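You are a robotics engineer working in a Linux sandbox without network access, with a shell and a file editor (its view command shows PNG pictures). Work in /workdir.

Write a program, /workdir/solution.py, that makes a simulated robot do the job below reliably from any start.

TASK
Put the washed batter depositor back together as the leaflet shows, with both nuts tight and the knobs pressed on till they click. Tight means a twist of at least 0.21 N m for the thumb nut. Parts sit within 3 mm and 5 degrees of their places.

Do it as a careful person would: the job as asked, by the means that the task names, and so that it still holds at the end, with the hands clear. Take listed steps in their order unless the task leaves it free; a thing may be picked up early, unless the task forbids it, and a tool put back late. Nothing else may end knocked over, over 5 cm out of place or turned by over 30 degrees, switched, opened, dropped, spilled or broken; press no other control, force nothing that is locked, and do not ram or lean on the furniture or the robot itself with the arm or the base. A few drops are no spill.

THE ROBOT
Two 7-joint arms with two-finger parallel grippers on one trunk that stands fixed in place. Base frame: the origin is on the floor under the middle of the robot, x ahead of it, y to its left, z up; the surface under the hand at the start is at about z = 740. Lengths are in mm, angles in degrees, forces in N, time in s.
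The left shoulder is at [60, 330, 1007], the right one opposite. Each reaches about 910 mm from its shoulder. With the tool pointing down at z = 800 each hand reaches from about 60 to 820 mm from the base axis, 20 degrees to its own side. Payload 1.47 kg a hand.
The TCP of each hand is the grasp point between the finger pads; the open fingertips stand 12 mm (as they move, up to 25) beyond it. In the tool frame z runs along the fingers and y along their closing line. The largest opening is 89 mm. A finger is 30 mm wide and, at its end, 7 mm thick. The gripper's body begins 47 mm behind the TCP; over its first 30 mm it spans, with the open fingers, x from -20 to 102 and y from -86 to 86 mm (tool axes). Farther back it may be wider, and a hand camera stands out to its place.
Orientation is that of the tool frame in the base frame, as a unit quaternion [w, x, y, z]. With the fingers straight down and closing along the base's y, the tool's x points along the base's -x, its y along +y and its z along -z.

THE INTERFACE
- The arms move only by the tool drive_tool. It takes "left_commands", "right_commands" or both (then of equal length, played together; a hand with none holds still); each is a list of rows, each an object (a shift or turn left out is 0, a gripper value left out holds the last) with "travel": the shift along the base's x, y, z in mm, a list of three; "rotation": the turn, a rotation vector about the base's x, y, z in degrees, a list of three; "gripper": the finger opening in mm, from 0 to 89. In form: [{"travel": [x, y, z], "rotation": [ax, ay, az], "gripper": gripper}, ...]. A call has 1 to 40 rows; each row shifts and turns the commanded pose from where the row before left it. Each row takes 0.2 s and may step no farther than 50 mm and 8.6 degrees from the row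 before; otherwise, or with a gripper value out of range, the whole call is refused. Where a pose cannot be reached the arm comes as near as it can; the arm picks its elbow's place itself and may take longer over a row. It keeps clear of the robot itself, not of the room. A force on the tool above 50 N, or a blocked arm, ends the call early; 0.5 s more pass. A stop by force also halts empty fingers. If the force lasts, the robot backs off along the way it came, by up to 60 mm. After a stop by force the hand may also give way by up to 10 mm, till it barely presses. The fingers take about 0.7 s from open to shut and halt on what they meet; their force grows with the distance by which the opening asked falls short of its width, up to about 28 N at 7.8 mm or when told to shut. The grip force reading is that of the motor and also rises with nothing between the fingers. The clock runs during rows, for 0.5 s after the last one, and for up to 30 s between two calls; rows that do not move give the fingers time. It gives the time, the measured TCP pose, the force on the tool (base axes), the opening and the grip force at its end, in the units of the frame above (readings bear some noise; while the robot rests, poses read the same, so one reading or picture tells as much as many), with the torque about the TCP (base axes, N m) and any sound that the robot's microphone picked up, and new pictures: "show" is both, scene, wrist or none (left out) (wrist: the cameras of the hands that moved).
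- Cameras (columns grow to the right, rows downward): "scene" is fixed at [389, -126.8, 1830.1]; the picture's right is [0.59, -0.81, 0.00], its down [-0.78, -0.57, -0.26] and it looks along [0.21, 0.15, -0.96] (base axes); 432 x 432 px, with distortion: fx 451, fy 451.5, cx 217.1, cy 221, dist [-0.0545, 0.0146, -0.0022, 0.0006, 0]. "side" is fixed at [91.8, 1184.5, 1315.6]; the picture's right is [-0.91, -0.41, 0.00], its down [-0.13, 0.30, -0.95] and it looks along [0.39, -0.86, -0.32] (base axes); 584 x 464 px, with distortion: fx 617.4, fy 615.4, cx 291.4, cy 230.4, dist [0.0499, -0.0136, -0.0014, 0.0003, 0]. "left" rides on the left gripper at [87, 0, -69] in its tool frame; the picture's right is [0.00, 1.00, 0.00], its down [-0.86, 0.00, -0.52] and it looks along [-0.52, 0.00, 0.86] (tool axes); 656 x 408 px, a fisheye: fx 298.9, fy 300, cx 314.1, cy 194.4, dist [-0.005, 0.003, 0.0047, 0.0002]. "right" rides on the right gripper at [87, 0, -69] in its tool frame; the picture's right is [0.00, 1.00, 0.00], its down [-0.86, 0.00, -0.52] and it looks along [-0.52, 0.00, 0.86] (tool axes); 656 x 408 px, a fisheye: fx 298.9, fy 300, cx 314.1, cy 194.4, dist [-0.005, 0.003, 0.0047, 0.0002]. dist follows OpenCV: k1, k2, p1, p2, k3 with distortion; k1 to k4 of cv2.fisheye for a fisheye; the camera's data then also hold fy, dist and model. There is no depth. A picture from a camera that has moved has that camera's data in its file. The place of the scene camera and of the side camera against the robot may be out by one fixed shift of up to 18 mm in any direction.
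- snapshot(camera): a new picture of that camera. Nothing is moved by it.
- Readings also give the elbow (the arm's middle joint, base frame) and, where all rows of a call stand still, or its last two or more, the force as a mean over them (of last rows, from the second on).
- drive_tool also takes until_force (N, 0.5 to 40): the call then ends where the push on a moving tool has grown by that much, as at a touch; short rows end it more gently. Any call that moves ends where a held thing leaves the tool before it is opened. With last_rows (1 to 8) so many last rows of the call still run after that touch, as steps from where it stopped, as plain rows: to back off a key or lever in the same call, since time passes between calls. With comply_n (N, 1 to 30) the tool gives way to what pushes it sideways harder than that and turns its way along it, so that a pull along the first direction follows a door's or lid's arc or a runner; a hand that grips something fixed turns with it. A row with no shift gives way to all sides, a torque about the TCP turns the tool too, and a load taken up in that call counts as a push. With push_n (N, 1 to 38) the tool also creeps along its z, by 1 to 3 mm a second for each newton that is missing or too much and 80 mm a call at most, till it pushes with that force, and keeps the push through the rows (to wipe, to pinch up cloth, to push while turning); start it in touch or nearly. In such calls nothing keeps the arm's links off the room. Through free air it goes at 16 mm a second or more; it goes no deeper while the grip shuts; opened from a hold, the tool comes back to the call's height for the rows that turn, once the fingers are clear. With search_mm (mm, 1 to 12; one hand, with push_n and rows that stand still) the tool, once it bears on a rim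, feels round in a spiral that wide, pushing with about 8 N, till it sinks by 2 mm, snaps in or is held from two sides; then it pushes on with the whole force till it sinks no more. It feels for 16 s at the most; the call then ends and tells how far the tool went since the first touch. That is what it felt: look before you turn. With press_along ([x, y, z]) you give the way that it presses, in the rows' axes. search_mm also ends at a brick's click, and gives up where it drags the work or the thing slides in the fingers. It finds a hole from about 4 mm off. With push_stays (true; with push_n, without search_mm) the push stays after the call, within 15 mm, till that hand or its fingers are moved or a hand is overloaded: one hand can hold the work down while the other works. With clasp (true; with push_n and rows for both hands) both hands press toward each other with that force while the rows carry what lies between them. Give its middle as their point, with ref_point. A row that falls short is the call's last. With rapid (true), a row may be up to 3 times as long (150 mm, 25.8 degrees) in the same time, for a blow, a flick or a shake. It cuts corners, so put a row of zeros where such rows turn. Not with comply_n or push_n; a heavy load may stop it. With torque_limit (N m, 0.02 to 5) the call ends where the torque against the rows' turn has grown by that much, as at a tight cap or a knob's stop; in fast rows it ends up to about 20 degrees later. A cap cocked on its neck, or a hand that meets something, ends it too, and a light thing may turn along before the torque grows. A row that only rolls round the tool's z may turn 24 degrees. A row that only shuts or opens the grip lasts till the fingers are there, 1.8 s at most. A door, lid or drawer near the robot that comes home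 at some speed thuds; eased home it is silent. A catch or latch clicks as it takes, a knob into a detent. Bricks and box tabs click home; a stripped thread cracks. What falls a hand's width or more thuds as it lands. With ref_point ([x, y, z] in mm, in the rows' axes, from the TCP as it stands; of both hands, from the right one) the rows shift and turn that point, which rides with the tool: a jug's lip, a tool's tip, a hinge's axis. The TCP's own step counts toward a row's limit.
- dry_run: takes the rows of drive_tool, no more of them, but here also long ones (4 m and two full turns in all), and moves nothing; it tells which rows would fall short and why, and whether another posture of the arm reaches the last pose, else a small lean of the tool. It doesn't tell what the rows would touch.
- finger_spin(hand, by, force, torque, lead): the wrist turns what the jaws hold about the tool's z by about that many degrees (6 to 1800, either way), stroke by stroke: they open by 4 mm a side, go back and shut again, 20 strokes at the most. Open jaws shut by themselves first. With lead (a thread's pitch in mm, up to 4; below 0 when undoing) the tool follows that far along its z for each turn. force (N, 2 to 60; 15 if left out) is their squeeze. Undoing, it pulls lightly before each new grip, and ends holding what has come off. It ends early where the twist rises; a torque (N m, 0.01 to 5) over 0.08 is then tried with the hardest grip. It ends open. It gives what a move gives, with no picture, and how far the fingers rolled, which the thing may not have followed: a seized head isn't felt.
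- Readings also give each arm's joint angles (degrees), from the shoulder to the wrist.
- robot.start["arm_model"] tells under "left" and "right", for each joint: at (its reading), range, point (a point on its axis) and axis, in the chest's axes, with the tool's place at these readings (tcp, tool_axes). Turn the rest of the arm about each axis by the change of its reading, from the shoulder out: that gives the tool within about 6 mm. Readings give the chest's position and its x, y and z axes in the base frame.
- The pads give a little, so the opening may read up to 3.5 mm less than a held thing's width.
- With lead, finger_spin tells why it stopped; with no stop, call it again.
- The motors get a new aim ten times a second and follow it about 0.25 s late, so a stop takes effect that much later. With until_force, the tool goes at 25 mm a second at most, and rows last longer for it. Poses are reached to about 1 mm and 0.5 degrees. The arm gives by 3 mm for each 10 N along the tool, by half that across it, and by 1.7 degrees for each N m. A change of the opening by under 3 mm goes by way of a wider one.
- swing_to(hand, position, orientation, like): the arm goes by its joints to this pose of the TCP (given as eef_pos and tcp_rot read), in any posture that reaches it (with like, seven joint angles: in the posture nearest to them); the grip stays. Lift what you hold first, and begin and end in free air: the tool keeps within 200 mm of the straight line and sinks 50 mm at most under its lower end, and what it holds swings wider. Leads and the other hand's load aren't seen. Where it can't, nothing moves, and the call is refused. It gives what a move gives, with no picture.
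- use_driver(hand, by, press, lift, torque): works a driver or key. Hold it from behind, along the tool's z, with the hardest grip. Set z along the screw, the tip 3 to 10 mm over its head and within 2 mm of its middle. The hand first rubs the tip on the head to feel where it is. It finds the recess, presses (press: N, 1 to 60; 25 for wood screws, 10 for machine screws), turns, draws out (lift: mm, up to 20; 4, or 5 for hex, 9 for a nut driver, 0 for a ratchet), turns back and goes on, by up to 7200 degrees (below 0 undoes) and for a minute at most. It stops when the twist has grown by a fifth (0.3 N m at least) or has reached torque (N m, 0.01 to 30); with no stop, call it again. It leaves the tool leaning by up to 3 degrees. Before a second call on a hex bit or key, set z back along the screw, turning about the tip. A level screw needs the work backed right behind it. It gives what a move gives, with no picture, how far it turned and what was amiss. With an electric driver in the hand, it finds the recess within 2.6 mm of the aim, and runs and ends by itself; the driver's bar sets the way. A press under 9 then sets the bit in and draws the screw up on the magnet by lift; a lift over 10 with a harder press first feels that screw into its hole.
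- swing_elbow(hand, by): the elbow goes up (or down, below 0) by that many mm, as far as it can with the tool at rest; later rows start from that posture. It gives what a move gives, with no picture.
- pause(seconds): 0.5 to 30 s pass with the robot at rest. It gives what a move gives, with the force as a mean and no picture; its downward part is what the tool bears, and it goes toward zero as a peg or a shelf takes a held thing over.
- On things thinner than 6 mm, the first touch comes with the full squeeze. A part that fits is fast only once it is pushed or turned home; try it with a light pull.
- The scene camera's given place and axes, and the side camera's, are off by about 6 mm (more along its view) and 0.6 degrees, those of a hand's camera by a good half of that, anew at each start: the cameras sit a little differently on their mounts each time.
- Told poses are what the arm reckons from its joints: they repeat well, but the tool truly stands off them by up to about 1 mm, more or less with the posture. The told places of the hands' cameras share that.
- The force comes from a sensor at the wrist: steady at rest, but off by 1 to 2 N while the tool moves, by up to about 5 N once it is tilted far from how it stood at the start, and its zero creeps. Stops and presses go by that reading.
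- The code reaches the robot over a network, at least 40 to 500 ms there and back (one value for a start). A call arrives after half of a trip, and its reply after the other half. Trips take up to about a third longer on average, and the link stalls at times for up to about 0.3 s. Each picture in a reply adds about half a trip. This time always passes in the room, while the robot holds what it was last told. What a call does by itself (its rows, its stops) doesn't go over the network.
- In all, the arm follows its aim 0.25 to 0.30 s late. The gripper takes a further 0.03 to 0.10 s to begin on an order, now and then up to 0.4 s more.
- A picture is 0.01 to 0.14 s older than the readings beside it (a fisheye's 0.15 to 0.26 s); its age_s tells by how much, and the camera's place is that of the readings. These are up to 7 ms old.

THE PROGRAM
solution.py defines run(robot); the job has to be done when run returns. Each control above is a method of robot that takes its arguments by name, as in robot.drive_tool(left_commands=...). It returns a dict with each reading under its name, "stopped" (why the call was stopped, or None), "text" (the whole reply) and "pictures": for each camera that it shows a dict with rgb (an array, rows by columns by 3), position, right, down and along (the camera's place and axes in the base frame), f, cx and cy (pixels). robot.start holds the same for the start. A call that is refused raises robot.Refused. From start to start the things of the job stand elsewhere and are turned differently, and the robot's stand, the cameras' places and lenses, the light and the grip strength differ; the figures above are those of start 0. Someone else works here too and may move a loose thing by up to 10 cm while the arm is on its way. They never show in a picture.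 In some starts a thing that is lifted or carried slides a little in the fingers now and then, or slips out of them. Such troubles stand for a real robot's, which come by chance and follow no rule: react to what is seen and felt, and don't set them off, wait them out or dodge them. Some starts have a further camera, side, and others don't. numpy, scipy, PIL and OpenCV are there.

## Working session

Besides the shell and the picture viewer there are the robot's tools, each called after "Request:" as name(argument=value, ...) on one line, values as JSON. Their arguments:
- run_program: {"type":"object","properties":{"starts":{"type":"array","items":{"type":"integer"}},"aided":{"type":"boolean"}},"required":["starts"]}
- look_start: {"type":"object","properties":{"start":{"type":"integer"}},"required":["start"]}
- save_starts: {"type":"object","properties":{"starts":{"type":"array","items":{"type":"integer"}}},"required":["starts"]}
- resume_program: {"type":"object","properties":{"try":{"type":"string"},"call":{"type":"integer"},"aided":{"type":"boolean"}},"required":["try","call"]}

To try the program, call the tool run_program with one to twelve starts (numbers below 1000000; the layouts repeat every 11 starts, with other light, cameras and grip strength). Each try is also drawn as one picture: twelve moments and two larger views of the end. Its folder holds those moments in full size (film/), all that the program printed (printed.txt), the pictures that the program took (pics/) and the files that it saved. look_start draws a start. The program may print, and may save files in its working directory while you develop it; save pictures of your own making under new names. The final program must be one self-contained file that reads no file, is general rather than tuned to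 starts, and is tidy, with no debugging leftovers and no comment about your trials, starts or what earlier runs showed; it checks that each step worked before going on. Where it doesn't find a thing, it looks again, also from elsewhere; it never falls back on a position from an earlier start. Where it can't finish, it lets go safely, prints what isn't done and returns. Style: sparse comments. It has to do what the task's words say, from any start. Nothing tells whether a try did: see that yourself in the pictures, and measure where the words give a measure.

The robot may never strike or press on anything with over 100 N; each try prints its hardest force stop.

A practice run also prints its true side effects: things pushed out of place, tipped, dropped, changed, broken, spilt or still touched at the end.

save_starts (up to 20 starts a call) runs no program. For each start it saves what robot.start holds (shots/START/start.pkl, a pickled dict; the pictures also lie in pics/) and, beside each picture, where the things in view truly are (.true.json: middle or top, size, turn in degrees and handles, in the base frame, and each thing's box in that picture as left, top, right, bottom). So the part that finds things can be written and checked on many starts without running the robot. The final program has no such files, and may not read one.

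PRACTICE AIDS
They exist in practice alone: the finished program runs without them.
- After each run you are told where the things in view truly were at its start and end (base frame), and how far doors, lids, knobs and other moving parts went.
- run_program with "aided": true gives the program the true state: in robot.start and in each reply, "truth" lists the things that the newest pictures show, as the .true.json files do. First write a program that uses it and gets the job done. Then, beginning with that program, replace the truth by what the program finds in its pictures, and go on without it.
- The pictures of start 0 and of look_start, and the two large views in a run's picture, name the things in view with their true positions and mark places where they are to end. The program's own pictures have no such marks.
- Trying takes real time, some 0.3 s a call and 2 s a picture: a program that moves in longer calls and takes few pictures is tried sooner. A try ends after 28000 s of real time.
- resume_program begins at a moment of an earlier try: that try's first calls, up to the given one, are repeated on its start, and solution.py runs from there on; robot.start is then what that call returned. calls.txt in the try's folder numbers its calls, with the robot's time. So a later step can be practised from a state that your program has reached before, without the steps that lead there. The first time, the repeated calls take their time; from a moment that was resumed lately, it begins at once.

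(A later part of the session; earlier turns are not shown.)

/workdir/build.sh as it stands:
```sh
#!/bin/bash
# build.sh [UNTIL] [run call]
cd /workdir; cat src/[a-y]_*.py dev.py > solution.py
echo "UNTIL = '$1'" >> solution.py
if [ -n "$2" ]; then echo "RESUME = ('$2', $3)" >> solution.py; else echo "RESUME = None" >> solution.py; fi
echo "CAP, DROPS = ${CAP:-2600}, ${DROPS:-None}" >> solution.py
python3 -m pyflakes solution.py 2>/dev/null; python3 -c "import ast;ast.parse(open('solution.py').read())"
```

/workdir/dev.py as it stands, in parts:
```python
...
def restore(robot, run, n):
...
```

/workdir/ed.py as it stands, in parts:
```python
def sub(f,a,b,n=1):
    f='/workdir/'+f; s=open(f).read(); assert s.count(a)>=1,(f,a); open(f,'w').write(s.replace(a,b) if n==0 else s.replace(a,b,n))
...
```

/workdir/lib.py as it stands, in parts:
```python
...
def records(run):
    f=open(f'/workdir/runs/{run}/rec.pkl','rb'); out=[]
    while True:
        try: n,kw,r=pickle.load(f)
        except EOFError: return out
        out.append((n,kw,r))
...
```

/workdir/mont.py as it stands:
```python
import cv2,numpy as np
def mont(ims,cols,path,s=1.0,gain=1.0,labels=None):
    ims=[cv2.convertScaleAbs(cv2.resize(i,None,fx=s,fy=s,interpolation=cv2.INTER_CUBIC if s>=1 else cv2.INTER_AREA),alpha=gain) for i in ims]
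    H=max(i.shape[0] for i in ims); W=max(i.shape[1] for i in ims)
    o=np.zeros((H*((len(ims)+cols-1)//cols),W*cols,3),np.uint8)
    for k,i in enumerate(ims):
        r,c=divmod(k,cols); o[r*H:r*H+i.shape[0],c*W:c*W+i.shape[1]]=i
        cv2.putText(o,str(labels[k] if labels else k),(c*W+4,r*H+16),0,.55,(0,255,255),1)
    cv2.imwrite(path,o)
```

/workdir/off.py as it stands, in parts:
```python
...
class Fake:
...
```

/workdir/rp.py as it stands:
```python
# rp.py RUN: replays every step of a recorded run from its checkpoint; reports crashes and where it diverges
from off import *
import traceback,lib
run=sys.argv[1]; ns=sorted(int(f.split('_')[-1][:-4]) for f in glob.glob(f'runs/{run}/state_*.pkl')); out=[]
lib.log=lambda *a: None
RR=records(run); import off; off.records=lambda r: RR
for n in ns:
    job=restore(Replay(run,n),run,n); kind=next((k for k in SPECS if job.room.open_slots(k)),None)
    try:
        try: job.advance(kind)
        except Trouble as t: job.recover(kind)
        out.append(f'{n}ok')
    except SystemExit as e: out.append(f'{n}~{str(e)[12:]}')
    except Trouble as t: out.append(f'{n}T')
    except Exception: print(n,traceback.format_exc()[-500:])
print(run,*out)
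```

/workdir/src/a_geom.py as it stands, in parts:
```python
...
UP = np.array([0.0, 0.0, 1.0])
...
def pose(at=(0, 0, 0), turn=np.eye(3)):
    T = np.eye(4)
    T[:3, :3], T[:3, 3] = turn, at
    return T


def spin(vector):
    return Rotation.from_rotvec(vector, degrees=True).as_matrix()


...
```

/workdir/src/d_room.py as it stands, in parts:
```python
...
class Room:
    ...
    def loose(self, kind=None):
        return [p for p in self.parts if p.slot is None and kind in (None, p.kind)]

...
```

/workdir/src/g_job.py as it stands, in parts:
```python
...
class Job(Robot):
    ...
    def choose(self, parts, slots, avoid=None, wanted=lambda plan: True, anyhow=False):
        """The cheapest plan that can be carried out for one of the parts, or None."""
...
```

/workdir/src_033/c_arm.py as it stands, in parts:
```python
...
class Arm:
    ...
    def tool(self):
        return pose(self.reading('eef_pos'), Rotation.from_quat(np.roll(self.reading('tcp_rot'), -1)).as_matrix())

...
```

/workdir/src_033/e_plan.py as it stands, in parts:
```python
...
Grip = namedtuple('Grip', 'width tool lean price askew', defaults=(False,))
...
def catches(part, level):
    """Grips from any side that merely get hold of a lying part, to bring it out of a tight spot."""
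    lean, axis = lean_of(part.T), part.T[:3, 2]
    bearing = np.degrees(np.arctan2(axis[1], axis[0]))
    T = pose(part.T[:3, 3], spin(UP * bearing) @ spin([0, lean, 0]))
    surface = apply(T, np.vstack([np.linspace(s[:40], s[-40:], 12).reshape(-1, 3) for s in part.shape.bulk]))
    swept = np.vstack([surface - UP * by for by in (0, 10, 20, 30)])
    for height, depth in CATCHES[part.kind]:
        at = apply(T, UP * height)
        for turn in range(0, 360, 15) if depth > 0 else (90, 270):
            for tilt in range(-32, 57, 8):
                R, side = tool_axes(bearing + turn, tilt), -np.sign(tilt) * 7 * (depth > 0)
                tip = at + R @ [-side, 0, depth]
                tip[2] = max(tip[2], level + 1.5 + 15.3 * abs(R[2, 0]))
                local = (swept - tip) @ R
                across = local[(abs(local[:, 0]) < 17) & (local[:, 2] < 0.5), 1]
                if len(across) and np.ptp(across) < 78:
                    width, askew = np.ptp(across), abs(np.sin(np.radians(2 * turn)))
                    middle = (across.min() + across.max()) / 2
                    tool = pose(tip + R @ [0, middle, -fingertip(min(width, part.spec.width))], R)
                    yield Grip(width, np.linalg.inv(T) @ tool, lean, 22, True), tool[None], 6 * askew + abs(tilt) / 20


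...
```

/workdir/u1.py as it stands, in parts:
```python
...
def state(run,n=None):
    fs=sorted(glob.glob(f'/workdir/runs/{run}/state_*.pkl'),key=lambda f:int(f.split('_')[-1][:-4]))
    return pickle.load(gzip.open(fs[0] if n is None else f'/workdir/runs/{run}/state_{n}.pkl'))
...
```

```bash
cd /workdir && cp final_031.py solution.py; grep -E "plan (nut|knob)|TROUBLE|twisted|click" runs/035_start136/log.txt | cut -c1-150
```

```text
150 plan nut [757.45 -32.77 749.73] 180 right 28.39 [ 0. 16.] 38.2 None [-52.5  16. ] 180.0 [390.94 -21.23]
154 plan nut [757.53 -33.23 749.83] 180 right 32.29 [ 0. 16.] 38.2 None [-52.5  16. ] 180.0 [390.94 -21.23]
418 plan nut [541.82 -90.28 749.68] 0 right 0.61 [90.  0.] 39 -122.0 [112.39   0.  ] 0 
423 plan nut [541.73 -89.99 749.83] 0 right 4.57 [90.  0.] 39 -122.0 [112.39   0.  ] 0 
453   twisted 0.3 -34.6 [ 0.07  0.06 -0.11] stopped in row 18 (right hand): the torque grew by the amount asked; the commanded pose is now the measure
460 plan nut [390.54 -19.95 749.83] 180 right 34.57 [-30.  48.] 39 None [-82.5 -28. ] -104 [522.29 -17.37]
465 plan nut [390.38 -20.03 749.83] 180 right 34.95 [0. 0.] 38.2 None [-67.5   0. ] 180.0 [520.   0.]
483 plan nut [520.06  -0.14 748.83] 180 right 38.57 [-52.5  48. ] 39 None [-82.5 -28. ] -104 [522.43 -18.48]
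488 plan nut [519.93  -0.2  749.83] 180 right 39.03 [0. 0.] 38.2 None [-67.5   0. ] 180.0 [520.   0.]
506 plan nut [519.44   0.27 749.21] 180 right 42.49 [-67.5 -12. ] 39 None [-45.  64.] 104 [506.95  13.05]
510 plan nut [520.42   0.17 749.83] 180 right 43.02 [0. 0.] 38.2 None [-67.5   0. ] 180.0 [520.   0.]
528 plan nut [520.24  -0.02 749.83] 180 right 46.49 [-67.5 -12. ] 39 None [-45.  64.] 104 [507.42  12.58]
532 plan nut [520.48  -0.42 749.83] 180 right 47.03 [0. 0.] 38.2 None [-67.5   0. ] 180.0 [520.   0.]
552 plan nut [520.04   0.09 749.83] 180 right 50.49 [-67.5 -12. ] 39 None [-45.  64.] 104 [507.42  12.58]
556 plan nut [520.21   0.06 749.83] 180 right 51.02 [0. 0.] 38.2 None [-67.5   0. ] 180.0 [520.   0.]
577 plan nut [521.09  -0.15 749.83] 180 right 54.49 [-67.5 -12. ] 39 None [-45.  64.] 104 [507.42  12.58]
581 plan nut [520.93   0.12 749.83] 180 right 55.03 [0. 0.] 38.2 None [-67.5   0. ] 180.0 [520.   0.]
599 plan nut [519.82   0.1  749.85] 179 right 58.49 [-67.5 -12. ] 39 None [-45.  64.] 104 [507.42  12.58]
603 plan nut [519.84   0.04 749.98] 179 right 58.85 [-26.87   0.  ] 38.2 None [-0.  0.] 179.34 [519.99  -0.  ]
618 TROUBLE it slipped from the fingers
622 plan nut [524.     1.42 749.13] 0 left 1.05 [0. 0.] 39 122.0 [82.41  0.  ] 0 
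629 plan nut [521.13   1.94 748.66] 180 left 30.74 [ 45. -12.] 39 None [-97.5  64. ] 104 [522.32  17.64]
650 plan nut [520.55   0.3  755.05] 104 right 23.19 [82.71 54.  ] 39 None [-82.5  -32.79] -17 [521.73 -13.17]
659 plan nut [525.47   3.65 754.42] 95 right 25.52 [83.27 60.  ] 39 None [-75.   -17.64] -17 [522.6   -9.71]
677 plan nut [520.03  -1.66 749.83] 0 left 1.05 [0. 0.] 39 122.0 [82.41  0.  ] 0 
683 plan nut [518.84  -0.32 748.66] 0 left 4.55 [0. 0.] 39 122.0 [82.41  0.  ] 0 
713   twisted 0.3 -15.8 [ 0.15 -0.04 -0.17] stopped in row 10 (left hand): the torque grew by the amount asked; the commanded pose is now the measured
831 plan knob [379.86  69.57 751.13] 0 right 0.37 [90.  0.] 35 -62.0 [-52.61   0.  ] 0 
836 plan knob [379.26  69.84 751.13] 0 right 4.28 [90.  0.] 35 -62.0 [-52.61   0.  ] 0 
853 plan knob [ 384.87 -113.2   751.13] 0 right 1.68 [-67.5  12. ] 35 0.0 [-30.11  12.  ] 0 
858 plan knob [ 385.07 -112.83  751.13] 0 right 5.52 [-67.5  12. ] 35 0.0 [-30.11  12.  ] 0 
878 plan knob [ 633.82 -206.61  751.13] 0 right 3.39 [105.  24.] 35 62.0 [-22.61  24.  ] 0 
883 plan knob [ 633.91 -207.13  751.13] 0 right 6.6 [105.  24.] 35 62.0 [-22.61  24.  ] 0 
```

View /workdir/runs/035_start136/film.png

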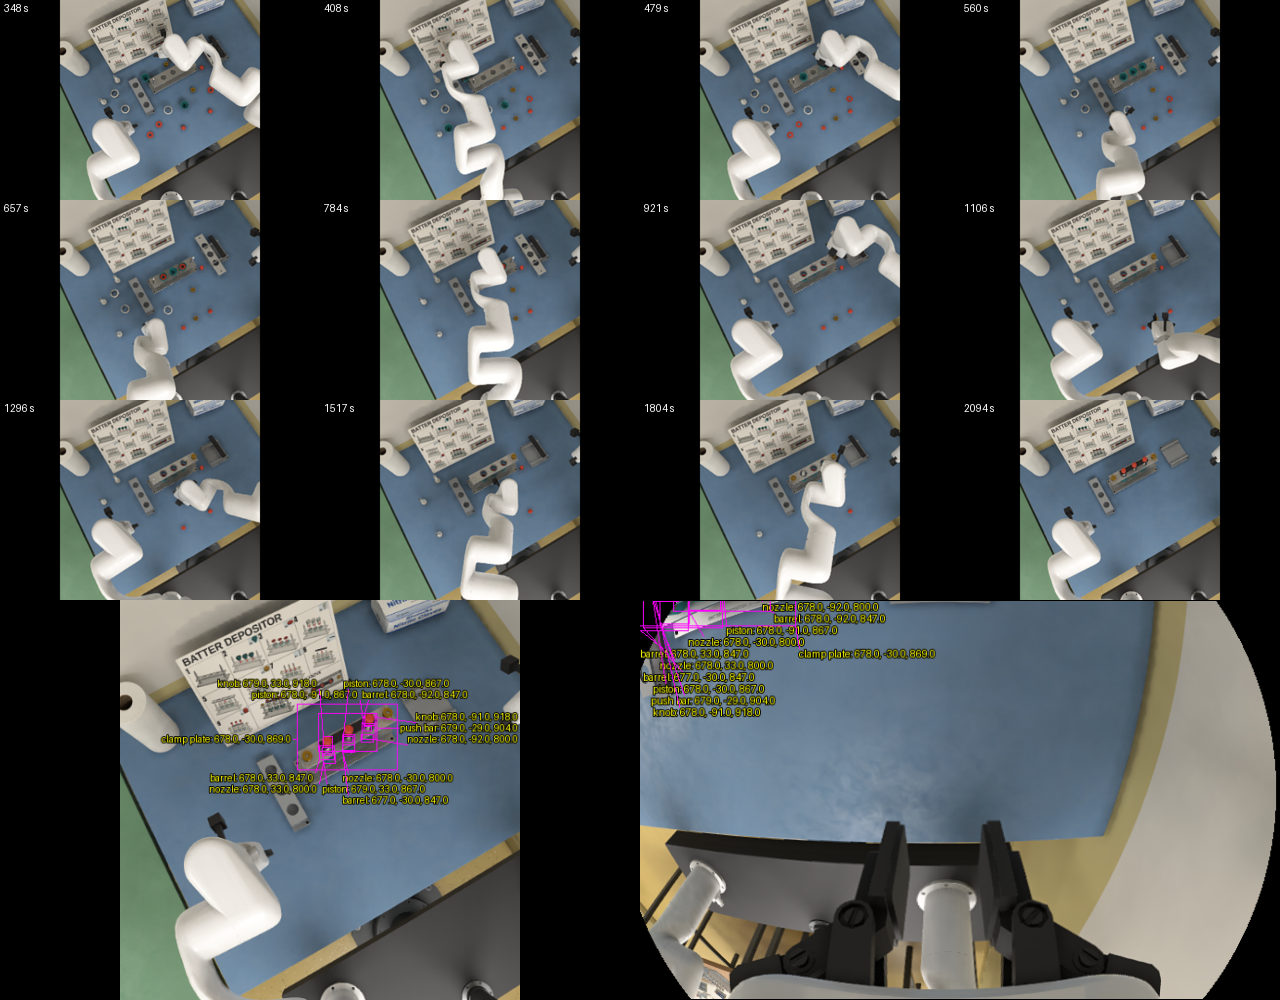

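```bash
cd /workdir && python3 - <<'EOF'
from off import *
import lib
run='035_start136'; ns=sorted(int(f.split('_')[-1][:-4]) for f in glob.glob(f'runs/{run}/state_*.pkl')); print(ns)
for n in ns:
    if 455<n<630:
        d=state(run,n); print(n,[(p['misses'],p['relays']) for p in d[2] if p['kind']=='nut' and p['slot'] is None])
EOF
grep -n "misses" src/*.py | cut -c1-170
```

```text
[150, 170, 193, 219, 244, 265, 289, 314, 340, 368, 390, 418, 460, 483, 506, 528, 552, 577, 599, 622, 650, 677, 716, 742, 772, 802, 831, 853, 878]
460 [(1, 1)]
483 [(1, 2)]
506 [(1, 3)]
528 [(1, 4)]
552 [(1, 5)]
577 [(1, 6)]
599 [(1, 7)]
622 [(0, 0)]
src/d_room.py:41:        self.misses, self.relays, self.tried = 0, 0, ()
src/d_room.py:99:            self.misses, self.relays = max(self.misses, other.misses), max(self.relays, other.relays)
src/d_room.py:219:        return len(self.open_slots(kind)) > sum(p.misses < 2 for p in self.loose(kind))
src/d_room.py:374:            self.parts = [p for p in self.parts if p.kind != kind or not p.clashes(best) and p.misses] + [best]
src/e_plan.py:83:        astray = kind in FLAT and part.relays + part.misses > 0
src/e_plan.py:189:    if part.fallen and (part.misses > 1 or min([plan.cost + plan.grip.price for plan in options], default=99) > 30):
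src/e_plan.py:194:        arm, grip, cost = plan.arm, plan.grip, plan.cost + 4 * part.misses + 5 * max(0, 1.3 - part.score)
src/e_plan.py:201:    return [plan for plan in out if plan.cost < 90 + 4 * (part.misses + part.relays)]
src/f_job.py:105:            part.misses = 0
src/g_job.py:83:        near = [p for p in self.room.loose() if p is not part and (p.kind not in FLAT or p.relays) and p.misses < 4]
src/g_job.py:103:                    same.misses += 2 * (plan is None)
src/g_job.py:111:            if part.kind in FLAT + ('nozzle',) or part.misses + part.relays > 5 or x < -130 or abs(y) > 240:
src/g_job.py:160:            same[0].misses, same[0].score = same[0].misses + 1 + (match < 0.3), 1.0
src/g_job.py:166:        part.misses += 1
src/g_job.py:215:        part.misses, part.tried = part.misses - 1, ()
src/g_job.py:399:        atop = [p for p in room.loose('plate') if p.points[:, 2].max() > TABLE + SHELF and p.misses < 4]
src/g_job.py:402:        if all(p.misses > 1 for p in room.loose(kind)):
```

```bash
cd /workdir && python3 - <<'EOF'
from ed import *
sub('src/g_job.py',"part.misses, part.tried = part.misses - 1, ()","part.misses, part.tried = 0, ()")
sub('src/e_plan.py',"""                    yield Grip(width, np.linalg.inv(T) @ tool, lean, 22, True), tool[None], 6 * askew + abs(tilt) / 20
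""","""                    yield Grip(width, np.linalg.inv(T) @ tool, lean, price, True), tool[None], 6 * askew + abs(tilt) / 20
""")
sub('src/e_plan.py',"""    bearing = np.degrees(np.arctan2(axis[1], axis[0]))
    T = pose(part.T[:3, 3], spin(UP * bearing) @ spin([0, lean, 0]))
    surface""","""    bearing, price = np.degrees(np.arctan2(axis[1], axis[0])), 22 + 8 * part.relays
    T = pose(part.T[:3, 3], spin(UP * bearing) @ spin([0, lean, 0]))
    surface""")
sub('src/e_plan.py',"""                    width, askew = np.ptp(across), abs(np.sin(np.radians(2 * turn)))""","""                    width, awkward = np.ptp(across), 6 * abs(np.sin(np.radians(2 * turn))) + abs(tilt) / 20""")
sub('src/e_plan.py',"tool[None], 6 * askew + abs(tilt) / 20","tool[None], awkward")
EOF
cat > w51.py <<'EOF'
from off import *
run='035_start136'
R=records(run)
for n in (460,506,599):
    job=restore(Fake(dict(R[n-150][2],arm_model=state(run,n)[5])),run,n)
    p=job.room.loose('nut')[0]
    for m in (0,1,2):
        p.misses=m; print(n,m,end=' '); job.choose([p],[122.0])
EOF
python3 w51.py; awk 'length>120' src/*.py | grep -v "log("
```

```text
460 0 plan nut [390.54 -19.95 749.83] 180 right 30.566582720959392 [-30.  48.] 39 None [-82.5 -28. ] -104 [522.29 -17.37]
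460 1 plan nut [390.54 -19.95 749.83] 180 right 34.56658272095939 [-30.  48.] 39 None [-82.5 -28. ] -104 [522.29 -17.37]
460 2 plan nut [390.54 -19.95 749.83] 180 right 38.566582720959396 [-30.  48.] 39 None [-82.5 -28. ] -104 [522.29 -17.37]
506 0 plan nut [519.44   0.27 749.21] 180 right 38.493146681745706 [-67.5 -12. ] 39 None [-45.  64.] 104 [506.95  13.05]
506 1 plan nut [519.44   0.27 749.21] 180 right 42.493146681745706 [-67.5 -12. ] 39 None [-45.  64.] 104 [506.95  13.05]
506 2 plan nut [519.44   0.27 749.21] 180 right 46.493146681745706 [-67.5 -12. ] 39 None [-45.  64.] 104 [506.95  13.05]
599 0 plan nut [519.82   0.1  749.85] 179 right 54.490846185977716 [-67.5 -12. ] 39 None [-45.  64.] 104 [507.42  12.58]
599 1 plan nut [519.82   0.1  749.85] 179 right 58.490846185977716 [-67.5 -12. ] 39 None [-45.  64.] 104 [507.42  12.58]
599 2 plan nut [519.82   0.1  749.85] 179 right 62.490846185977716 [-67.5 -12. ] 39 None [-45.  64.] 104 [507.42  12.58]
```

```bash
cd /workdir && CAP=2900 DROPS="{'nut':0.7,'knob':0.5}" ./build.sh none && tail -3 solution.py && (timeout 280 python3 rp.py 033_start134 | tail -5 & timeout 280 python3 rp.py 032_start122 | tail -5; wait)
```

```text
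UNTIL = 'none'
RESUME = None
CAP, DROPS = 2900, {'nut':0.7,'knob':0.5}
033_start134 67ok 88ok 108ok 137ok 165ok 192ok 217ok 244ok 273ok 295ok 321ok 353ok 392ok 434ok 463ok 490ok 508ok 535ok 565ok 592ok 620ok
032_start122 67ok 88ok 117ok 146ok 170ok 193ok 217ok 240ok 259ok 286ok 310ok 321ok 338ok 359ok 382ok 413ok 435ok 441ok 476ok 499ok 532ok 566ok 592ok 623ok 651ok 684ok 712ok 744ok
```

Request:
run_program(starts=[144,145,146,147,148,149,150,151,152,153], aided=true)

```text
start 144: the program ran to its end; ended at 2902 s after 1107 calls; force stops 0; side effects: none; picture: runs/036_start144/film.png
truly, at the start (base frame, mm): nozzle middle [736.0, 509.0, 762.0], turned -55.0 degrees; seal ring middle [422.0, 70.0, 743.0], turned -41.0 degrees; barrel middle [808.0, 253.0, 772.0], turned -72.0 degrees; piston middle [514.0, 345.0, 792.0], turned -22.0 degrees; nozzle middle [557.0, 172.0, 762.0], turned -91.0 degrees; seal ring middle [614.0, 169.0, 743.0], turned 118.0 degrees; barrel middle [595.0, 559.0, 772.0], turned 148.0 degrees; piston middle [601.0, 452.0, 792.0], turned 102.0 degrees; nozzle middle [572.0, 243.0, 762.0], turned 39.0 degrees; seal ring middle [576.0, 288.0, 743.0], turned -164.0 degrees; barrel middle [449.0, 294.0, 772.0], turned 9.0 degrees; piston middle [445.0, 500.0, 792.0], turned -28.0 degrees; clamp plate middle [678.0, -142.0, 760.0], turned 0.0 degrees; push bar middle [660.0, -212.0, 760.0], turned 6.0 degrees; knob middle [593.0, 104.0, 750.0], turned -117.0 degrees; knob middle [542.0, -7.0, 750.0], turned -172.0 degrees
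truly, at the end (base frame, mm): nozzle middle [678.0, 58.0, 800.0], turned 132.0 degrees; seal ring middle [677.0, 59.0, 812.0], turned -53.0 degrees; barrel middle [678.0, 58.0, 847.0], turned -162.0 degrees; piston middle [678.0, 120.0, 867.0], turned -150.0 degrees; nozzle middle [678.0, 120.0, 800.0], turned -83.0 degrees; seal ring middle [678.0, 182.0, 812.0], turned -3.0 degrees; barrel middle [678.0, 120.0, 847.0], turned 103.0 degrees; piston middle [678.0, 183.0, 867.0], turned 79.0 degrees; nozzle middle [678.0, 182.0, 800.0], turned 46.0 degrees; seal ring middle [679.0, 120.0, 812.0], turned -173.0 degrees; barrel middle [678.0, 183.0, 847.0], turned 1.0 degrees; piston middle [678.0, 58.0, 867.0], turned -29.0 degrees; clamp plate middle [678.0, 121.0, 869.0], turned 90.0 degrees; push bar middle [678.0, 120.0, 904.0], turned 90.0 degrees; knob middle [678.0, 120.0, 918.0], turned 93.0 degrees; knob middle [672.0, 115.0, 758.0], turned -25.0 degrees
A nut is not fitted yet: it slipped from the fingers.
A knob is not fitted yet: it has moved.
A knob is not fitted yet: it slipped from the fingers.
A knob is not fitted yet: it was not found, or there is no way to take it.
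A knob is not fitted yet: it was not found, or there is no way to take it.
A knob is not fitted yet: it was not found, or there is no way to take it.

start 145: the program ran to its end; ended at 1823 s after 806 calls; force stops 0; side effects: none; picture: runs/036_start145/film.png
truly, at the start (base frame, mm): nozzle middle [753.0, 189.0, 762.0], turned 102.0 degrees; seal ring middle [378.0, 209.0, 743.0], turned -127.0 degrees; barrel middle [699.0, 382.0, 772.0], turned -135.0 degrees; piston middle [549.0, 554.0, 792.0], turned 26.0 degrees; nozzle middle [783.0, 89.0, 762.0], turned -153.0 degrees; seal ring middle [498.0, -107.0, 743.0], turned 9.0 degrees; barrel middle [547.0, 385.0, 772.0], turned -10.0 degrees; piston middle [530.0, 485.0, 792.0], turned -10.0 degrees; nozzle middle [663.0, 471.0, 762.0], turned 110.0 degrees; seal ring middle [580.0, -43.0, 743.0], turned -78.0 degrees; barrel middle [564.0, 197.0, 772.0], turned 93.0 degrees; piston middle [805.0, 357.0, 792.0], turned 85.0 degrees; clamp plate middle [678.0, -192.0, 760.0], turned 0.0 degrees; push bar middle [661.0, -259.0, 760.0], turned 3.0 degrees; knob middle [603.0, 102.0, 750.0], turned 70.0 degrees; knob middle [538.0, -301.0, 750.0], turned 52.0 degrees
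truly, at the end (base frame, mm): nozzle middle [678.0, 70.0, 800.0], turned -32.0 degrees; seal ring middle [679.0, 132.0, 812.0], turned 121.0 degrees; barrel middle [678.0, 70.0, 847.0], turned -158.0 degrees; piston middle [678.0, 132.0, 867.0], turned -71.0 degrees; nozzle middle [678.0, 8.0, 800.0], turned 154.0 degrees; seal ring middle [678.0, 9.0, 812.0], turned 49.0 degrees; barrel middle [678.0, 8.0, 847.0], turned 43.0 degrees; piston middle [677.0, 71.0, 867.0], turned -54.0 degrees; nozzle middle [678.0, 132.0, 800.0], turned 95.0 degrees; seal ring middle [677.0, 70.0, 812.0], turned -62.0 degrees; barrel middle [678.0, 132.0, 847.0], turned 92.0 degrees; piston middle [678.0, 8.0, 867.0], turned 2.0 degrees; clamp plate middle [678.0, 71.0, 869.0], turned 90.0 degrees; push bar middle [678.0, 70.0, 904.0], turned 90.0 degrees; knob middle [678.0, 132.0, 918.0], turned 148.0 degrees; knob middle [677.0, 71.0, 918.0], turned 14.0 degrees
A nozzle is not fitted yet: it slipped from the fingers.
A nut is not fitted yet: it slipped from the fingers.
A nut is not fitted yet: it slipped from the fingers.
A nut is not fitted yet: it slipped from the fingers.
A nut is not fitted yet: the hand met something.

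start 146: the program ran to its end; ended at 2324 s after 1010 calls; force stops 0; side effects: none; picture: runs/036_start146/film.png
truly, at the start (base frame, mm): nozzle middle [578.0, -95.0, 768.0], turned 97.0 degrees; seal ring middle [513.0, -103.0, 743.0], turned 115.0 degrees; barrel middle [683.0, 338.0, 772.0], turned 109.0 degrees; piston middle [417.0, -39.0, 792.0], turned -130.0 degrees; nozzle middle [795.0, 53.0, 762.0], turned -32.0 degrees; seal ring middle [508.0, -405.0, 743.0], turned 140.0 degrees; barrel middle [620.0, 202.0, 772.0], turned 176.0 degrees; piston middle [402.0, 183.0, 792.0], turned 89.0 degrees; nozzle middle [747.0, 218.0, 762.0], turned 160.0 degrees; seal ring middle [593.0, -101.0, 743.0], turned 180.0 degrees; barrel middle [475.0, 114.0, 772.0], turned 138.0 degrees; piston middle [860.0, 248.0, 792.0], turned 113.0 degrees; clamp plate middle [678.0, -392.0, 760.0], turned 0.0 degrees; push bar middle [654.0, -462.0, 760.0], turned 7.0 degrees; knob middle [568.0, 13.0, 750.0], turned -173.0 degrees; knob middle [588.0, -316.0, 750.0], turned -19.0 degrees
truly, at the end (base frame, mm): nozzle middle [678.0, -192.0, 800.0], turned 29.0 degrees; seal ring middle [678.0, -191.0, 812.0], turned -7.0 degrees; barrel middle [678.0, -67.0, 847.0], turned 42.0 degrees; piston middle [417.0, -39.0, 792.0], turned -130.0 degrees; nozzle middle [678.0, -130.0, 800.0], turned -78.0 degrees; seal ring middle [678.0, -130.0, 812.0], turned 48.0 degrees; barrel middle [677.0, -129.0, 847.0], turned -177.0 degrees; piston middle [402.0, 183.0, 792.0], turned 89.0 degrees; nozzle middle [678.0, -68.0, 800.0], turned 109.0 degrees; seal ring middle [677.0, -67.0, 812.0], turned 128.0 degrees; barrel middle [677.0, -191.0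, 847.0], turned -177.0 degrees; piston middle [860.0, 248.0, 792.0], turned 113.0 degrees; clamp plate middle [678.0, -130.0, 869.0], turned -90.0 degrees; push bar middle [654.0, -462.0, 760.0], turned 7.0 degrees; knob middle [568.0, 13.0, 750.0], turned -173.0 degrees; knob middle [588.0, -314.0, 750.0], turned -20.0 degrees
A nozzle is not fitted yet: it slipped from the fingers.
A nozzle is not fitted yet: it slipped from the fingers.
A plate is not fitted yet: it slipped from the fingers.
A nut is not fitted yet: it was not found, or there is no way to take it.
A nut is not fitted yet: it was not found, or there is no way to take it.
A nut is not fitted yet: it was not found, or there is no way to take it.
A nut is not fitted yet: it was not found, or there is no way to take it.
A nut is not fitted yet: it was not found, or there is no way to take it.
A nut is not fitted yet: it was not found, or there is no way to take it.
GAVE UP a nut could not be fitted

start 147: the program ran to its end; ended at 1544 s after 684 calls; force stops 0; side effects: none; picture: runs/036_start147/film.png
truly, at the start (base frame, mm): nozzle middle [486.0, 3.0, 762.0], turned 80.0 degrees; seal ring middle [491.0, -183.0, 743.0], turned -8.0 degrees; barrel middle [506.0, 99.0, 772.0], turned -45.0 degrees; piston middle [809.0, 269.0, 792.0], turned -174.0 degrees; nozzle middle [526.0, 338.0, 762.0], turned 178.0 degrees; seal ring middle [464.0, 181.0, 743.0], turned 2.0 degrees; barrel middle [737.0, 316.0, 772.0], turned 157.0 degrees; piston middle [732.0, 397.0, 792.0], turned -72.0 degrees; nozzle middle [735.0, 119.0, 762.0], turned -141.0 degrees; seal ring middle [437.0, 254.0, 743.0], turned -102.0 degrees; barrel middle [628.0, 304.0, 772.0], turned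 -91.0 degrees; piston middle [523.0, 402.0, 792.0], turned -2.0 degrees; clamp plate middle [678.0, -292.0, 760.0], turned 0.0 degrees; push bar middle [702.0, -358.0, 760.0], turned 2.0 degrees; knob middle [634.0, -206.0, 750.0], turned 84.0 degrees; knob middle [777.0, -149.0, 750.0], turned 52.0 degrees
truly, at the end (base frame, mm): nozzle middle [678.0, -91.0, 800.0], turned -26.0 degrees; seal ring middle [678.0, -91.0, 812.0], turned -92.0 degrees; barrel middle [678.0, -30.0, 847.0], turned -31.0 degrees; piston middle [678.0, -91.0, 867.0], turned 149.0 degrees; nozzle middle [679.0, -30.0, 800.0], turned -167.0 degrees; seal ring middle [678.0, 32.0, 812.0], turned -22.0 degrees; barrel middle [679.0, 32.0, 847.0], turned 150.0 degrees; piston middle [679.0, 33.0, 867.0], turned -95.0 degrees; nozzle middle [679.0, 32.0, 800.0], turned 40.0 degrees; seal ring middle [679.0, -30.0, 812.0], turned 91.0 degrees; barrel middle [678.0, -91.0, 847.0], turned -77.0 degrees; piston middle [679.0, -30.0, 867.0], turned -32.0 degrees; clamp plate middle [678.0, -30.0, 869.0], turned 90.0 degrees; push bar middle [679.0, -29.0, 904.0], turned 90.0 degrees; knob middle [679.0, 33.0, 918.0], turned -43.0 degrees; knob middle [678.0, -91.0, 918.0], turned -150.0 degrees
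A nozzle is not fitted yet: it slipped from the fingers.
A nozzle is not fitted yet: it has moved.
A knob is not fitted yet: it slipped from the fingers.

start 148: the program ran to its end; ended at 1596 s after 714 calls; force stops 0; side effects: none; picture: runs/036_start148/film.png
truly, at the start (base frame, mm): nozzle middle [615.0, 232.0, 762.0], turned 73.0 degrees; seal ring middle [788.0, 28.0, 743.0], turned -160.0 degrees; barrel middle [536.0, 135.0, 772.0], turned 66.0 degrees; piston middle [446.0, 245.0, 792.0], turned 101.0 degrees; nozzle middle [761.0, 104.0, 762.0], turned -167.0 degrees; seal ring middle [777.0, 265.0, 743.0], turned 145.0 degrees; barrel middle [537.0, 254.0, 772.0], turned 84.0 degrees; piston middle [652.0, 478.0, 792.0], turned -56.0 degrees; nozzle middle [754.0, 251.0, 762.0], turned 139.0 degrees; seal ring middle [568.0, 421.0, 743.0], turned -85.0 degrees; barrel middle [664.0, 616.0, 772.0], turned 91.0 degrees; piston middle [822.0, 410.0, 792.0], turned -31.0 degrees; clamp plate middle [678.0, -142.0, 760.0], turned 0.0 degrees; push bar middle [658.0, -207.0, 760.0], turned 1.0 degrees; knob middle [449.0, 149.0, 750.0], turned 175.0 degrees; knob middle [598.0, -64.0, 750.0], turned -50.0 degrees
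truly, at the end (base frame, mm): nozzle middle [678.0, 120.0, 800.0], turned -46.0 degrees; barrel middle [677.0, 58.0, 847.0], turned 59.0 degrees; piston middle [678.0, 183.0, 867.0], turned 101.0 degrees; nozzle middle [678.0, 59.0, 800.0], turned 96.0 degrees; seal ring middle [678.0, 59.0, 812.0], turned 54.0 degrees; barrel middle [677.0, 121.0, 847.0], turned 84.0 degrees; piston middle [678.0, 121.0, 867.0], turned -94.0 degrees; nozzle middle [678.0, 182.0, 800.0], turned -12.0 degrees; seal ring middle [678.0, 121.0, 812.0], turned -112.0 degrees; barrel middle [678.0, 183.0, 847.0], turned 54.0 degrees; piston middle [677.0, 59.0, 867.0], turned -113.0 degrees; clamp plate middle [677.0, 121.0, 869.0], turned 90.0 degrees; push bar middle [678.0, 121.0, 904.0], turned 90.0 degrees; knob middle [678.0, 121.0, 918.0], turned 138.0 degrees; knob middle [677.0, 59.0, 918.0], turned -21.0 degrees; knob middle [678.0, 183.0, 918.0], turned -88.0 degrees
A nut is not fitted yet: it slipped from the fingers.
A bar is not fitted yet: the arm cannot go that way.
A knob is not fitted yet: it slipped from the fingers.

start 149: the program ran to its end; ended at 1924 s after 793 calls; force stops 0; side effects: none; picture: runs/036_start149/film.png
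truly, at the start (base frame, mm): nozzle middle [476.0, 123.0, 762.0], turned 135.0 degrees; seal ring middle [742.0, -88.0, 743.0], turned 90.0 degrees; barrel middle [775.0, 324.0, 772.0], turned 118.0 degrees; piston middle [695.0, 330.0, 792.0], turned -175.0 degrees; nozzle middle [566.0, -18.0, 762.0], turned 59.0 degrees; seal ring middle [583.0, 288.0, 743.0], turned 72.0 degrees; barrel middle [700.0, 394.0, 772.0], turned 99.0 degrees; piston middle [613.0, 482.0, 792.0], turned 148.0 degrees; nozzle middle [627.0, 360.0, 762.0], turned 111.0 degrees; seal ring middle [516.0, 224.0, 743.0], turned 89.0 degrees; barrel middle [835.0, 187.0, 772.0], turned -159.0 degrees; piston middle [481.0, 295.0, 792.0], turned 116.0 degrees; clamp plate middle [678.0, -292.0, 760.0], turned 0.0 degrees; push bar middle [678.0, -359.0, 760.0], turned -2.0 degrees; knob middle [778.0, -217.0, 750.0], turned 29.0 degrees; knob middle [828.0, -131.0, 750.0], turned -141.0 degrees
truly, at the end (base frame, mm): nozzle middle [678.0, -92.0, 800.0], turned -47.0 degrees; barrel middle [678.0, -30.0, 847.0], turned 87.0 degrees; piston middle [678.0, -29.0, 867.0], turned 154.0 degrees; nozzle middle [677.0, 32.0, 800.0], turned 59.0 degrees; seal ring middle [677.0, -29.0, 812.0], turned 101.0 degrees; barrel middle [677.0, 32.0, 847.0], turned 91.0 degrees; piston middle [677.0, -92.0, 867.0], turned -113.0 degrees; nozzle middle [678.0, -30.0, 800.0], turned 126.0 degrees; seal ring middle [677.0, 32.0, 812.0], turned -25.0 degrees; barrel middle [678.0, -92.0, 847.0], turned 155.0 degrees; piston middle [677.0, 32.0, 867.0], turned 94.0 degrees; clamp plate middle [678.0, -30.0, 869.0], turned 90.0 degrees; push bar middle [678.0, -30.0, 904.0], turned 90.0 degrees; knob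 middle [678.0, -29.0, 918.0], turned -31.0 degrees; knob middle [677.0, 32.0, 918.0], turned 93.0 degrees; knob middle [677.0, -92.0, 918.0], turned -152.0 degrees
A nozzle is not fitted yet: it is not where it was.
A nut is not fitted yet: it slipped from the fingers.
A piston is not fitted yet: it slipped from the fingers.
A piston is not fitted yet: it slipped from the fingers.
A piston is not fitted yet: it slipped from the fingers.
A piston is not fitted yet: it slipped from the fingers.
A knob is not fitted yet: it slipped from the fingers.

start 150: the program ran to its end; ended at 2902 s after 1149 calls; force stops 0; side effects: none; picture: runs/036_start150/film.png
truly, at the start (base frame, mm): nozzle middle [454.0, 30.0, 762.0], turned 110.0 degrees; seal ring middle [541.0, -89.0, 743.0], turned 19.0 degrees; barrel middle [520.0, 174.0, 772.0], turned 133.0 degrees; piston middle [564.0, 540.0, 792.0], turned 38.0 degrees; nozzle middle [599.0, 431.0, 762.0], turned 138.0 degrees; seal ring middle [584.0, 56.0, 743.0], turned 72.0 degrees; barrel middle [387.0, 133.0, 772.0], turned 26.0 degrees; piston middle [782.0, 203.0, 792.0], turned 133.0 degrees; nozzle middle [740.0, 74.0, 762.0], turned 152.0 degrees; seal ring middle [438.0, -134.0, 743.0], turned -40.0 degrees; barrel middle [754.0, 396.0, 772.0], turned -92.0 degrees; piston middle [692.0, 368.0, 792.0], turned 172.0 degrees; clamp plate middle [678.0, -192.0, 760.0], turned 0.0 degrees; push bar middle [677.0, -266.0, 760.0], turned -1.0 degrees; knob middle [791.0, -89.0, 750.0], turned -94.0 degrees; knob middle [470.0, -53.0, 750.0], turned -60.0 degrees
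truly, at the end (base frame, mm): nozzle middle [678.0, 70.0, 800.0], turned 96.0 degrees; seal ring middle [678.0, 71.0, 812.0], turned 6.0 degrees; barrel middle [677.0, 71.0, 847.0], turned 51.0 degrees; piston middle [678.0, 71.0, 867.0], turned 60.0 degrees; nozzle middle [678.0, 133.0, 800.0], turned 123.0 degrees; seal ring middle [677.0, 133.0, 812.0], turned 97.0 degrees; barrel middle [678.0, 133.0, 847.0], turned 26.0 degrees; piston middle [678.0, 9.0, 867.0], turned 81.0 degrees; nozzle middle [678.0, 9.0, 800.0], turned 54.0 degrees; seal ring middle [678.0, 9.0, 812.0], turned 53.0 degrees; barrel middle [678.0, 9.0, 847.0], turned -138.0 degrees; piston middle [678.0, 133.0, 867.0], turned 75.0 degrees; clamp plate middle [678.0, 71.0, 869.0], turned 90.0 degrees; push bar middle [678.0, 71.0, 904.0], turned 90.0 degrees; knob middle [874.0, 0.0, 752.0], turned -90.0 degrees; knob middle [678.0, 133.0, 918.0], turned 172.0 degrees
A nozzle is not fitted yet: it slipped from the fingers.
A knob is not fitted yet: it slipped from the fingers.
A knob is not fitted yet: it was not found, or there is no way to take it.
A knob is not fitted yet: it was not found, or there is no way to take it.
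A knob is not fitted yet: it was not found, or there is no way to take it.
A knob is not fitted yet: it was not found, or there is no way to take it.
A knob is not fitted yet: it was not found, or there is no way to take it.
A knob is not fitted yet: it was not found, or there is no way to take it.
A knob is not fitted yet: it was not found, or there is no way to take it.

start 151: the program ran to its end; ended at 2298 s after 969 calls; force stops 0; side effects: none; picture: runs/036_start151/film.png
truly, at the start (base frame, mm): nozzle middle [523.0, 453.0, 762.0], turned 56.0 degrees; seal ring middle [760.0, 232.0, 743.0], turned -130.0 degrees; barrel middle [451.0, 228.0, 772.0], turned 71.0 degrees; piston middle [785.0, 418.0, 792.0], turned -121.0 degrees; nozzle middle [596.0, 138.0, 762.0], turned 176.0 degrees; seal ring middle [557.0, 203.0, 743.0], turned 118.0 degrees; barrel middle [763.0, 152.0, 772.0], turned -159.0 degrees; piston middle [667.0, 436.0, 792.0], turned 102.0 degrees; nozzle middle [546.0, 69.0, 762.0], turned 71.0 degrees; seal ring middle [568.0, -56.0, 743.0], turned 44.0 degrees; barrel middle [492.0, 361.0, 772.0], turned 48.0 degrees; piston middle [613.0, 549.0, 792.0], turned 5.0 degrees; clamp plate middle [677.0, -197.0, 760.0], turned -1.0 degrees; push bar middle [692.0, -271.0, 760.0], turned -2.0 degrees; knob middle [738.0, -116.0, 750.0], turned 53.0 degrees; knob middle [763.0, 80.0, 750.0], turned 150.0 degrees
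truly, at the end (base frame, mm): nozzle middle [677.0, 8.0, 800.0], turned 72.0 degrees; seal ring middle [677.0, 8.0, 812.0], turned -116.0 degrees; barrel middle [677.0, 8.0, 847.0], turned 139.0 degrees; piston middle [677.0, 8.0, 867.0], turned -173.0 degrees; nozzle middle [677.0, 70.0, 800.0], turned 49.0 degrees; seal ring middle [678.0, 132.0, 812.0], turned 119.0 degrees; barrel middle [677.0, 71.0, 847.0], turned 51.0 degrees; piston middle [677.0, 71.0, 867.0], turned 129.0 degrees; nozzle middle [678.0, 132.0, 800.0], turned 81.0 degrees; seal ring middle [677.0, 70.0, 812.0], turned -44.0 degrees; barrel middle [677.0, 132.0, 847.0], turned 19.0 degrees; piston middle [677.0, 132.0, 867.0], turned -81.0 degrees; clamp plate middle [678.0, 71.0, 869.0], turned 90.0 degrees; push bar middle [678.0, 71.0, 904.0], turned 90.0 degrees; knob middle [677.0, 8.0, 918.0], turned -112.0 degrees; knob middle [677.0, 71.0, 918.0], turned 53.0 degrees
A nozzle is not fitted yet: it slipped from the fingers.
A nozzle is not fitted yet: it has moved.
A nut is not fitted yet: it slipped from the fingers.
A nut is not fitted yet: it lies another way up.
A piston is not fitted yet: it has slid too far.
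A knob is not fitted yet: it slipped from the fingers.

start 152: the program ran to its end; ended at 1751 s after 737 calls; force stops 0; side effects: none; picture: runs/036_start152/film.png
truly, at the start (base frame, mm): nozzle middle [525.0, 83.0, 760.0], turned 42.0 degrees; seal ring middle [522.0, 366.0, 743.0], turned -40.0 degrees; barrel middle [479.0, 277.0, 772.0], turned -76.0 degrees; piston middle [761.0, 457.0, 792.0], turned 49.0 degrees; nozzle middle [536.0, 199.0, 762.0], turned 71.0 degrees; seal ring middle [784.0, 42.0, 743.0], turned 45.0 degrees; barrel middle [609.0, 536.0, 772.0], turned 141.0 degrees; piston middle [783.0, 343.0, 792.0], turned -40.0 degrees; nozzle middle [597.0, 417.0, 762.0], turned 118.0 degrees; seal ring middle [513.0, 108.0, 743.0], turned 29.0 degrees; barrel middle [685.0, 410.0, 772.0], turned -40.0 degrees; piston middle [730.0, 513.0, 792.0], turned -165.0 degrees; clamp plate middle [678.0, -192.0, 760.0], turned 0.0 degrees; push bar middle [678.0, -267.0, 760.0], turned -4.0 degrees; knob middle [588.0, 102.0, 750.0], turned 58.0 degrees; knob middle [594.0, 40.0, 750.0], turned -57.0 degrees
truly, at the end (base frame, mm): nozzle middle [678.0, 8.0, 800.0], turned 18.0 degrees; seal ring middle [677.0, 71.0, 812.0], turned -62.0 degrees; barrel middle [678.0, 8.0, 847.0], turned -60.0 degrees; piston middle [678.0, 8.0, 867.0], turned 13.0 degrees; nozzle middle [678.0, 70.0, 800.0], turned 64.0 degrees; seal ring middle [677.0, 133.0, 812.0], turned -83.0 degrees; barrel middle [677.0, 132.0, 847.0], turned 36.0 degrees; piston middle [677.0, 132.0, 867.0], turned -138.0 degrees; nozzle middle [678.0, 132.0, 800.0], turned 103.0 degrees; seal ring middle [678.0, 8.0, 812.0], turned 82.0 degrees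; barrel middle [677.0, 71.0, 847.0], turned -85.0 degrees; piston middle [677.0, 71.0, 867.0], turned 127.0 degrees; clamp plate middle [678.0, 71.0, 869.0], turned 90.0 degrees; push bar middle [678.0, 71.0, 904.0], turned 90.0 degrees; knob middle [677.0, 71.0, 918.0], turned 35.0 degrees; knob middle [677.0, 132.0, 918.0], turned -27.0 degrees
A barrel is not fitted yet: it has moved.
A nut is not fitted yet: it slipped from the fingers.
A knob is not fitted yet: it slipped from the fingers.

start 153: the program ran to its end; ended at 1783 s after 787 calls; force stops 0; side effects: none; picture: runs/036_start153/film.png
truly, at the start (base frame, mm): nozzle middle [734.0, 143.0, 762.0], turned -152.0 degrees; seal ring middle [782.0, 38.0, 743.0], turned 134.0 degrees; barrel middle [576.0, 379.0, 772.0], turned 151.0 degrees; piston middle [423.0, 240.0, 792.0], turned 72.0 degrees; nozzle middle [581.0, 213.0, 762.0], turned -159.0 degrees; seal ring middle [390.0, 371.0, 743.0], turned -40.0 degrees; barrel middle [708.0, 458.0, 772.0], turned 124.0 degrees; piston middle [847.0, 464.0, 792.0], turned 161.0 degrees; nozzle middle [492.0, 237.0, 762.0], turned -135.0 degrees; seal ring middle [505.0, -170.0, 743.0], turned -180.0 degrees; barrel middle [827.0, 214.0, 772.0], turned 35.0 degrees; piston middle [638.0, 499.0, 792.0], turned 82.0 degrees; clamp plate middle [678.0, -192.0, 760.0], turned 0.0 degrees; push bar middle [661.0, -268.0, 760.0], turned 7.0 degrees; knob middle [501.0, -269.0, 750.0], turned 47.0 degrees; knob middle [775.0, -95.0, 750.0], turned -142.0 degrees
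truly, at the end (base frame, mm): nozzle middle [678.0, 8.0, 800.0], turned 140.0 degrees; seal ring middle [677.0, 71.0, 812.0], turned 173.0 degrees; barrel middle [677.0, 132.0, 847.0], turned 54.0 degrees; piston middle [678.0, 132.0, 867.0], turned 12.0 degrees; nozzle middle [677.0, 70.0, 800.0], turned 171.0 degrees; seal ring middle [678.0, 133.0, 812.0], turned -153.0 degrees; barrel middle [677.0, 71.0, 847.0], turned 86.0 degrees; piston middle [678.0, 8.0, 867.0], turned 64.0 degrees; nozzle middle [678.0, 132.0, 800.0], turned -126.0 degrees; seal ring middle [677.0, 9.0, 812.0], turned -134.0 degrees; barrel middle [677.0, 9.0, 847.0], turned -40.0 degrees; piston middle [677.0, 70.0, 867.0], turned 0.0 degrees; clamp plate middle [677.0, 70.0, 869.0], turned 90.0 degrees; push bar middle [678.0, 70.0, 904.0], turned 90.0 degrees; knob middle [678.0, 8.0, 918.0], turned 92.0 degrees; knob middle [677.0, 70.0, 918.0], turned 120.0 degrees
A nozzle is not fitted yet: it slipped from the fingers.
A nozzle is not fitted yet: it slipped from the fingers.
A nozzle is not fitted yet: it has moved.
A nozzle is not fitted yet: it has slid too far.
A ring is not fitted yet: it slipped from the fingers.
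A plate is not fitted yet: it slipped from the fingers.
A nut is not fitted yet: it slipped from the fingers.
A piston is not fitted yet: it slipped from the fingers.
A knob is not fitted yet: it slipped from the fingers.
```

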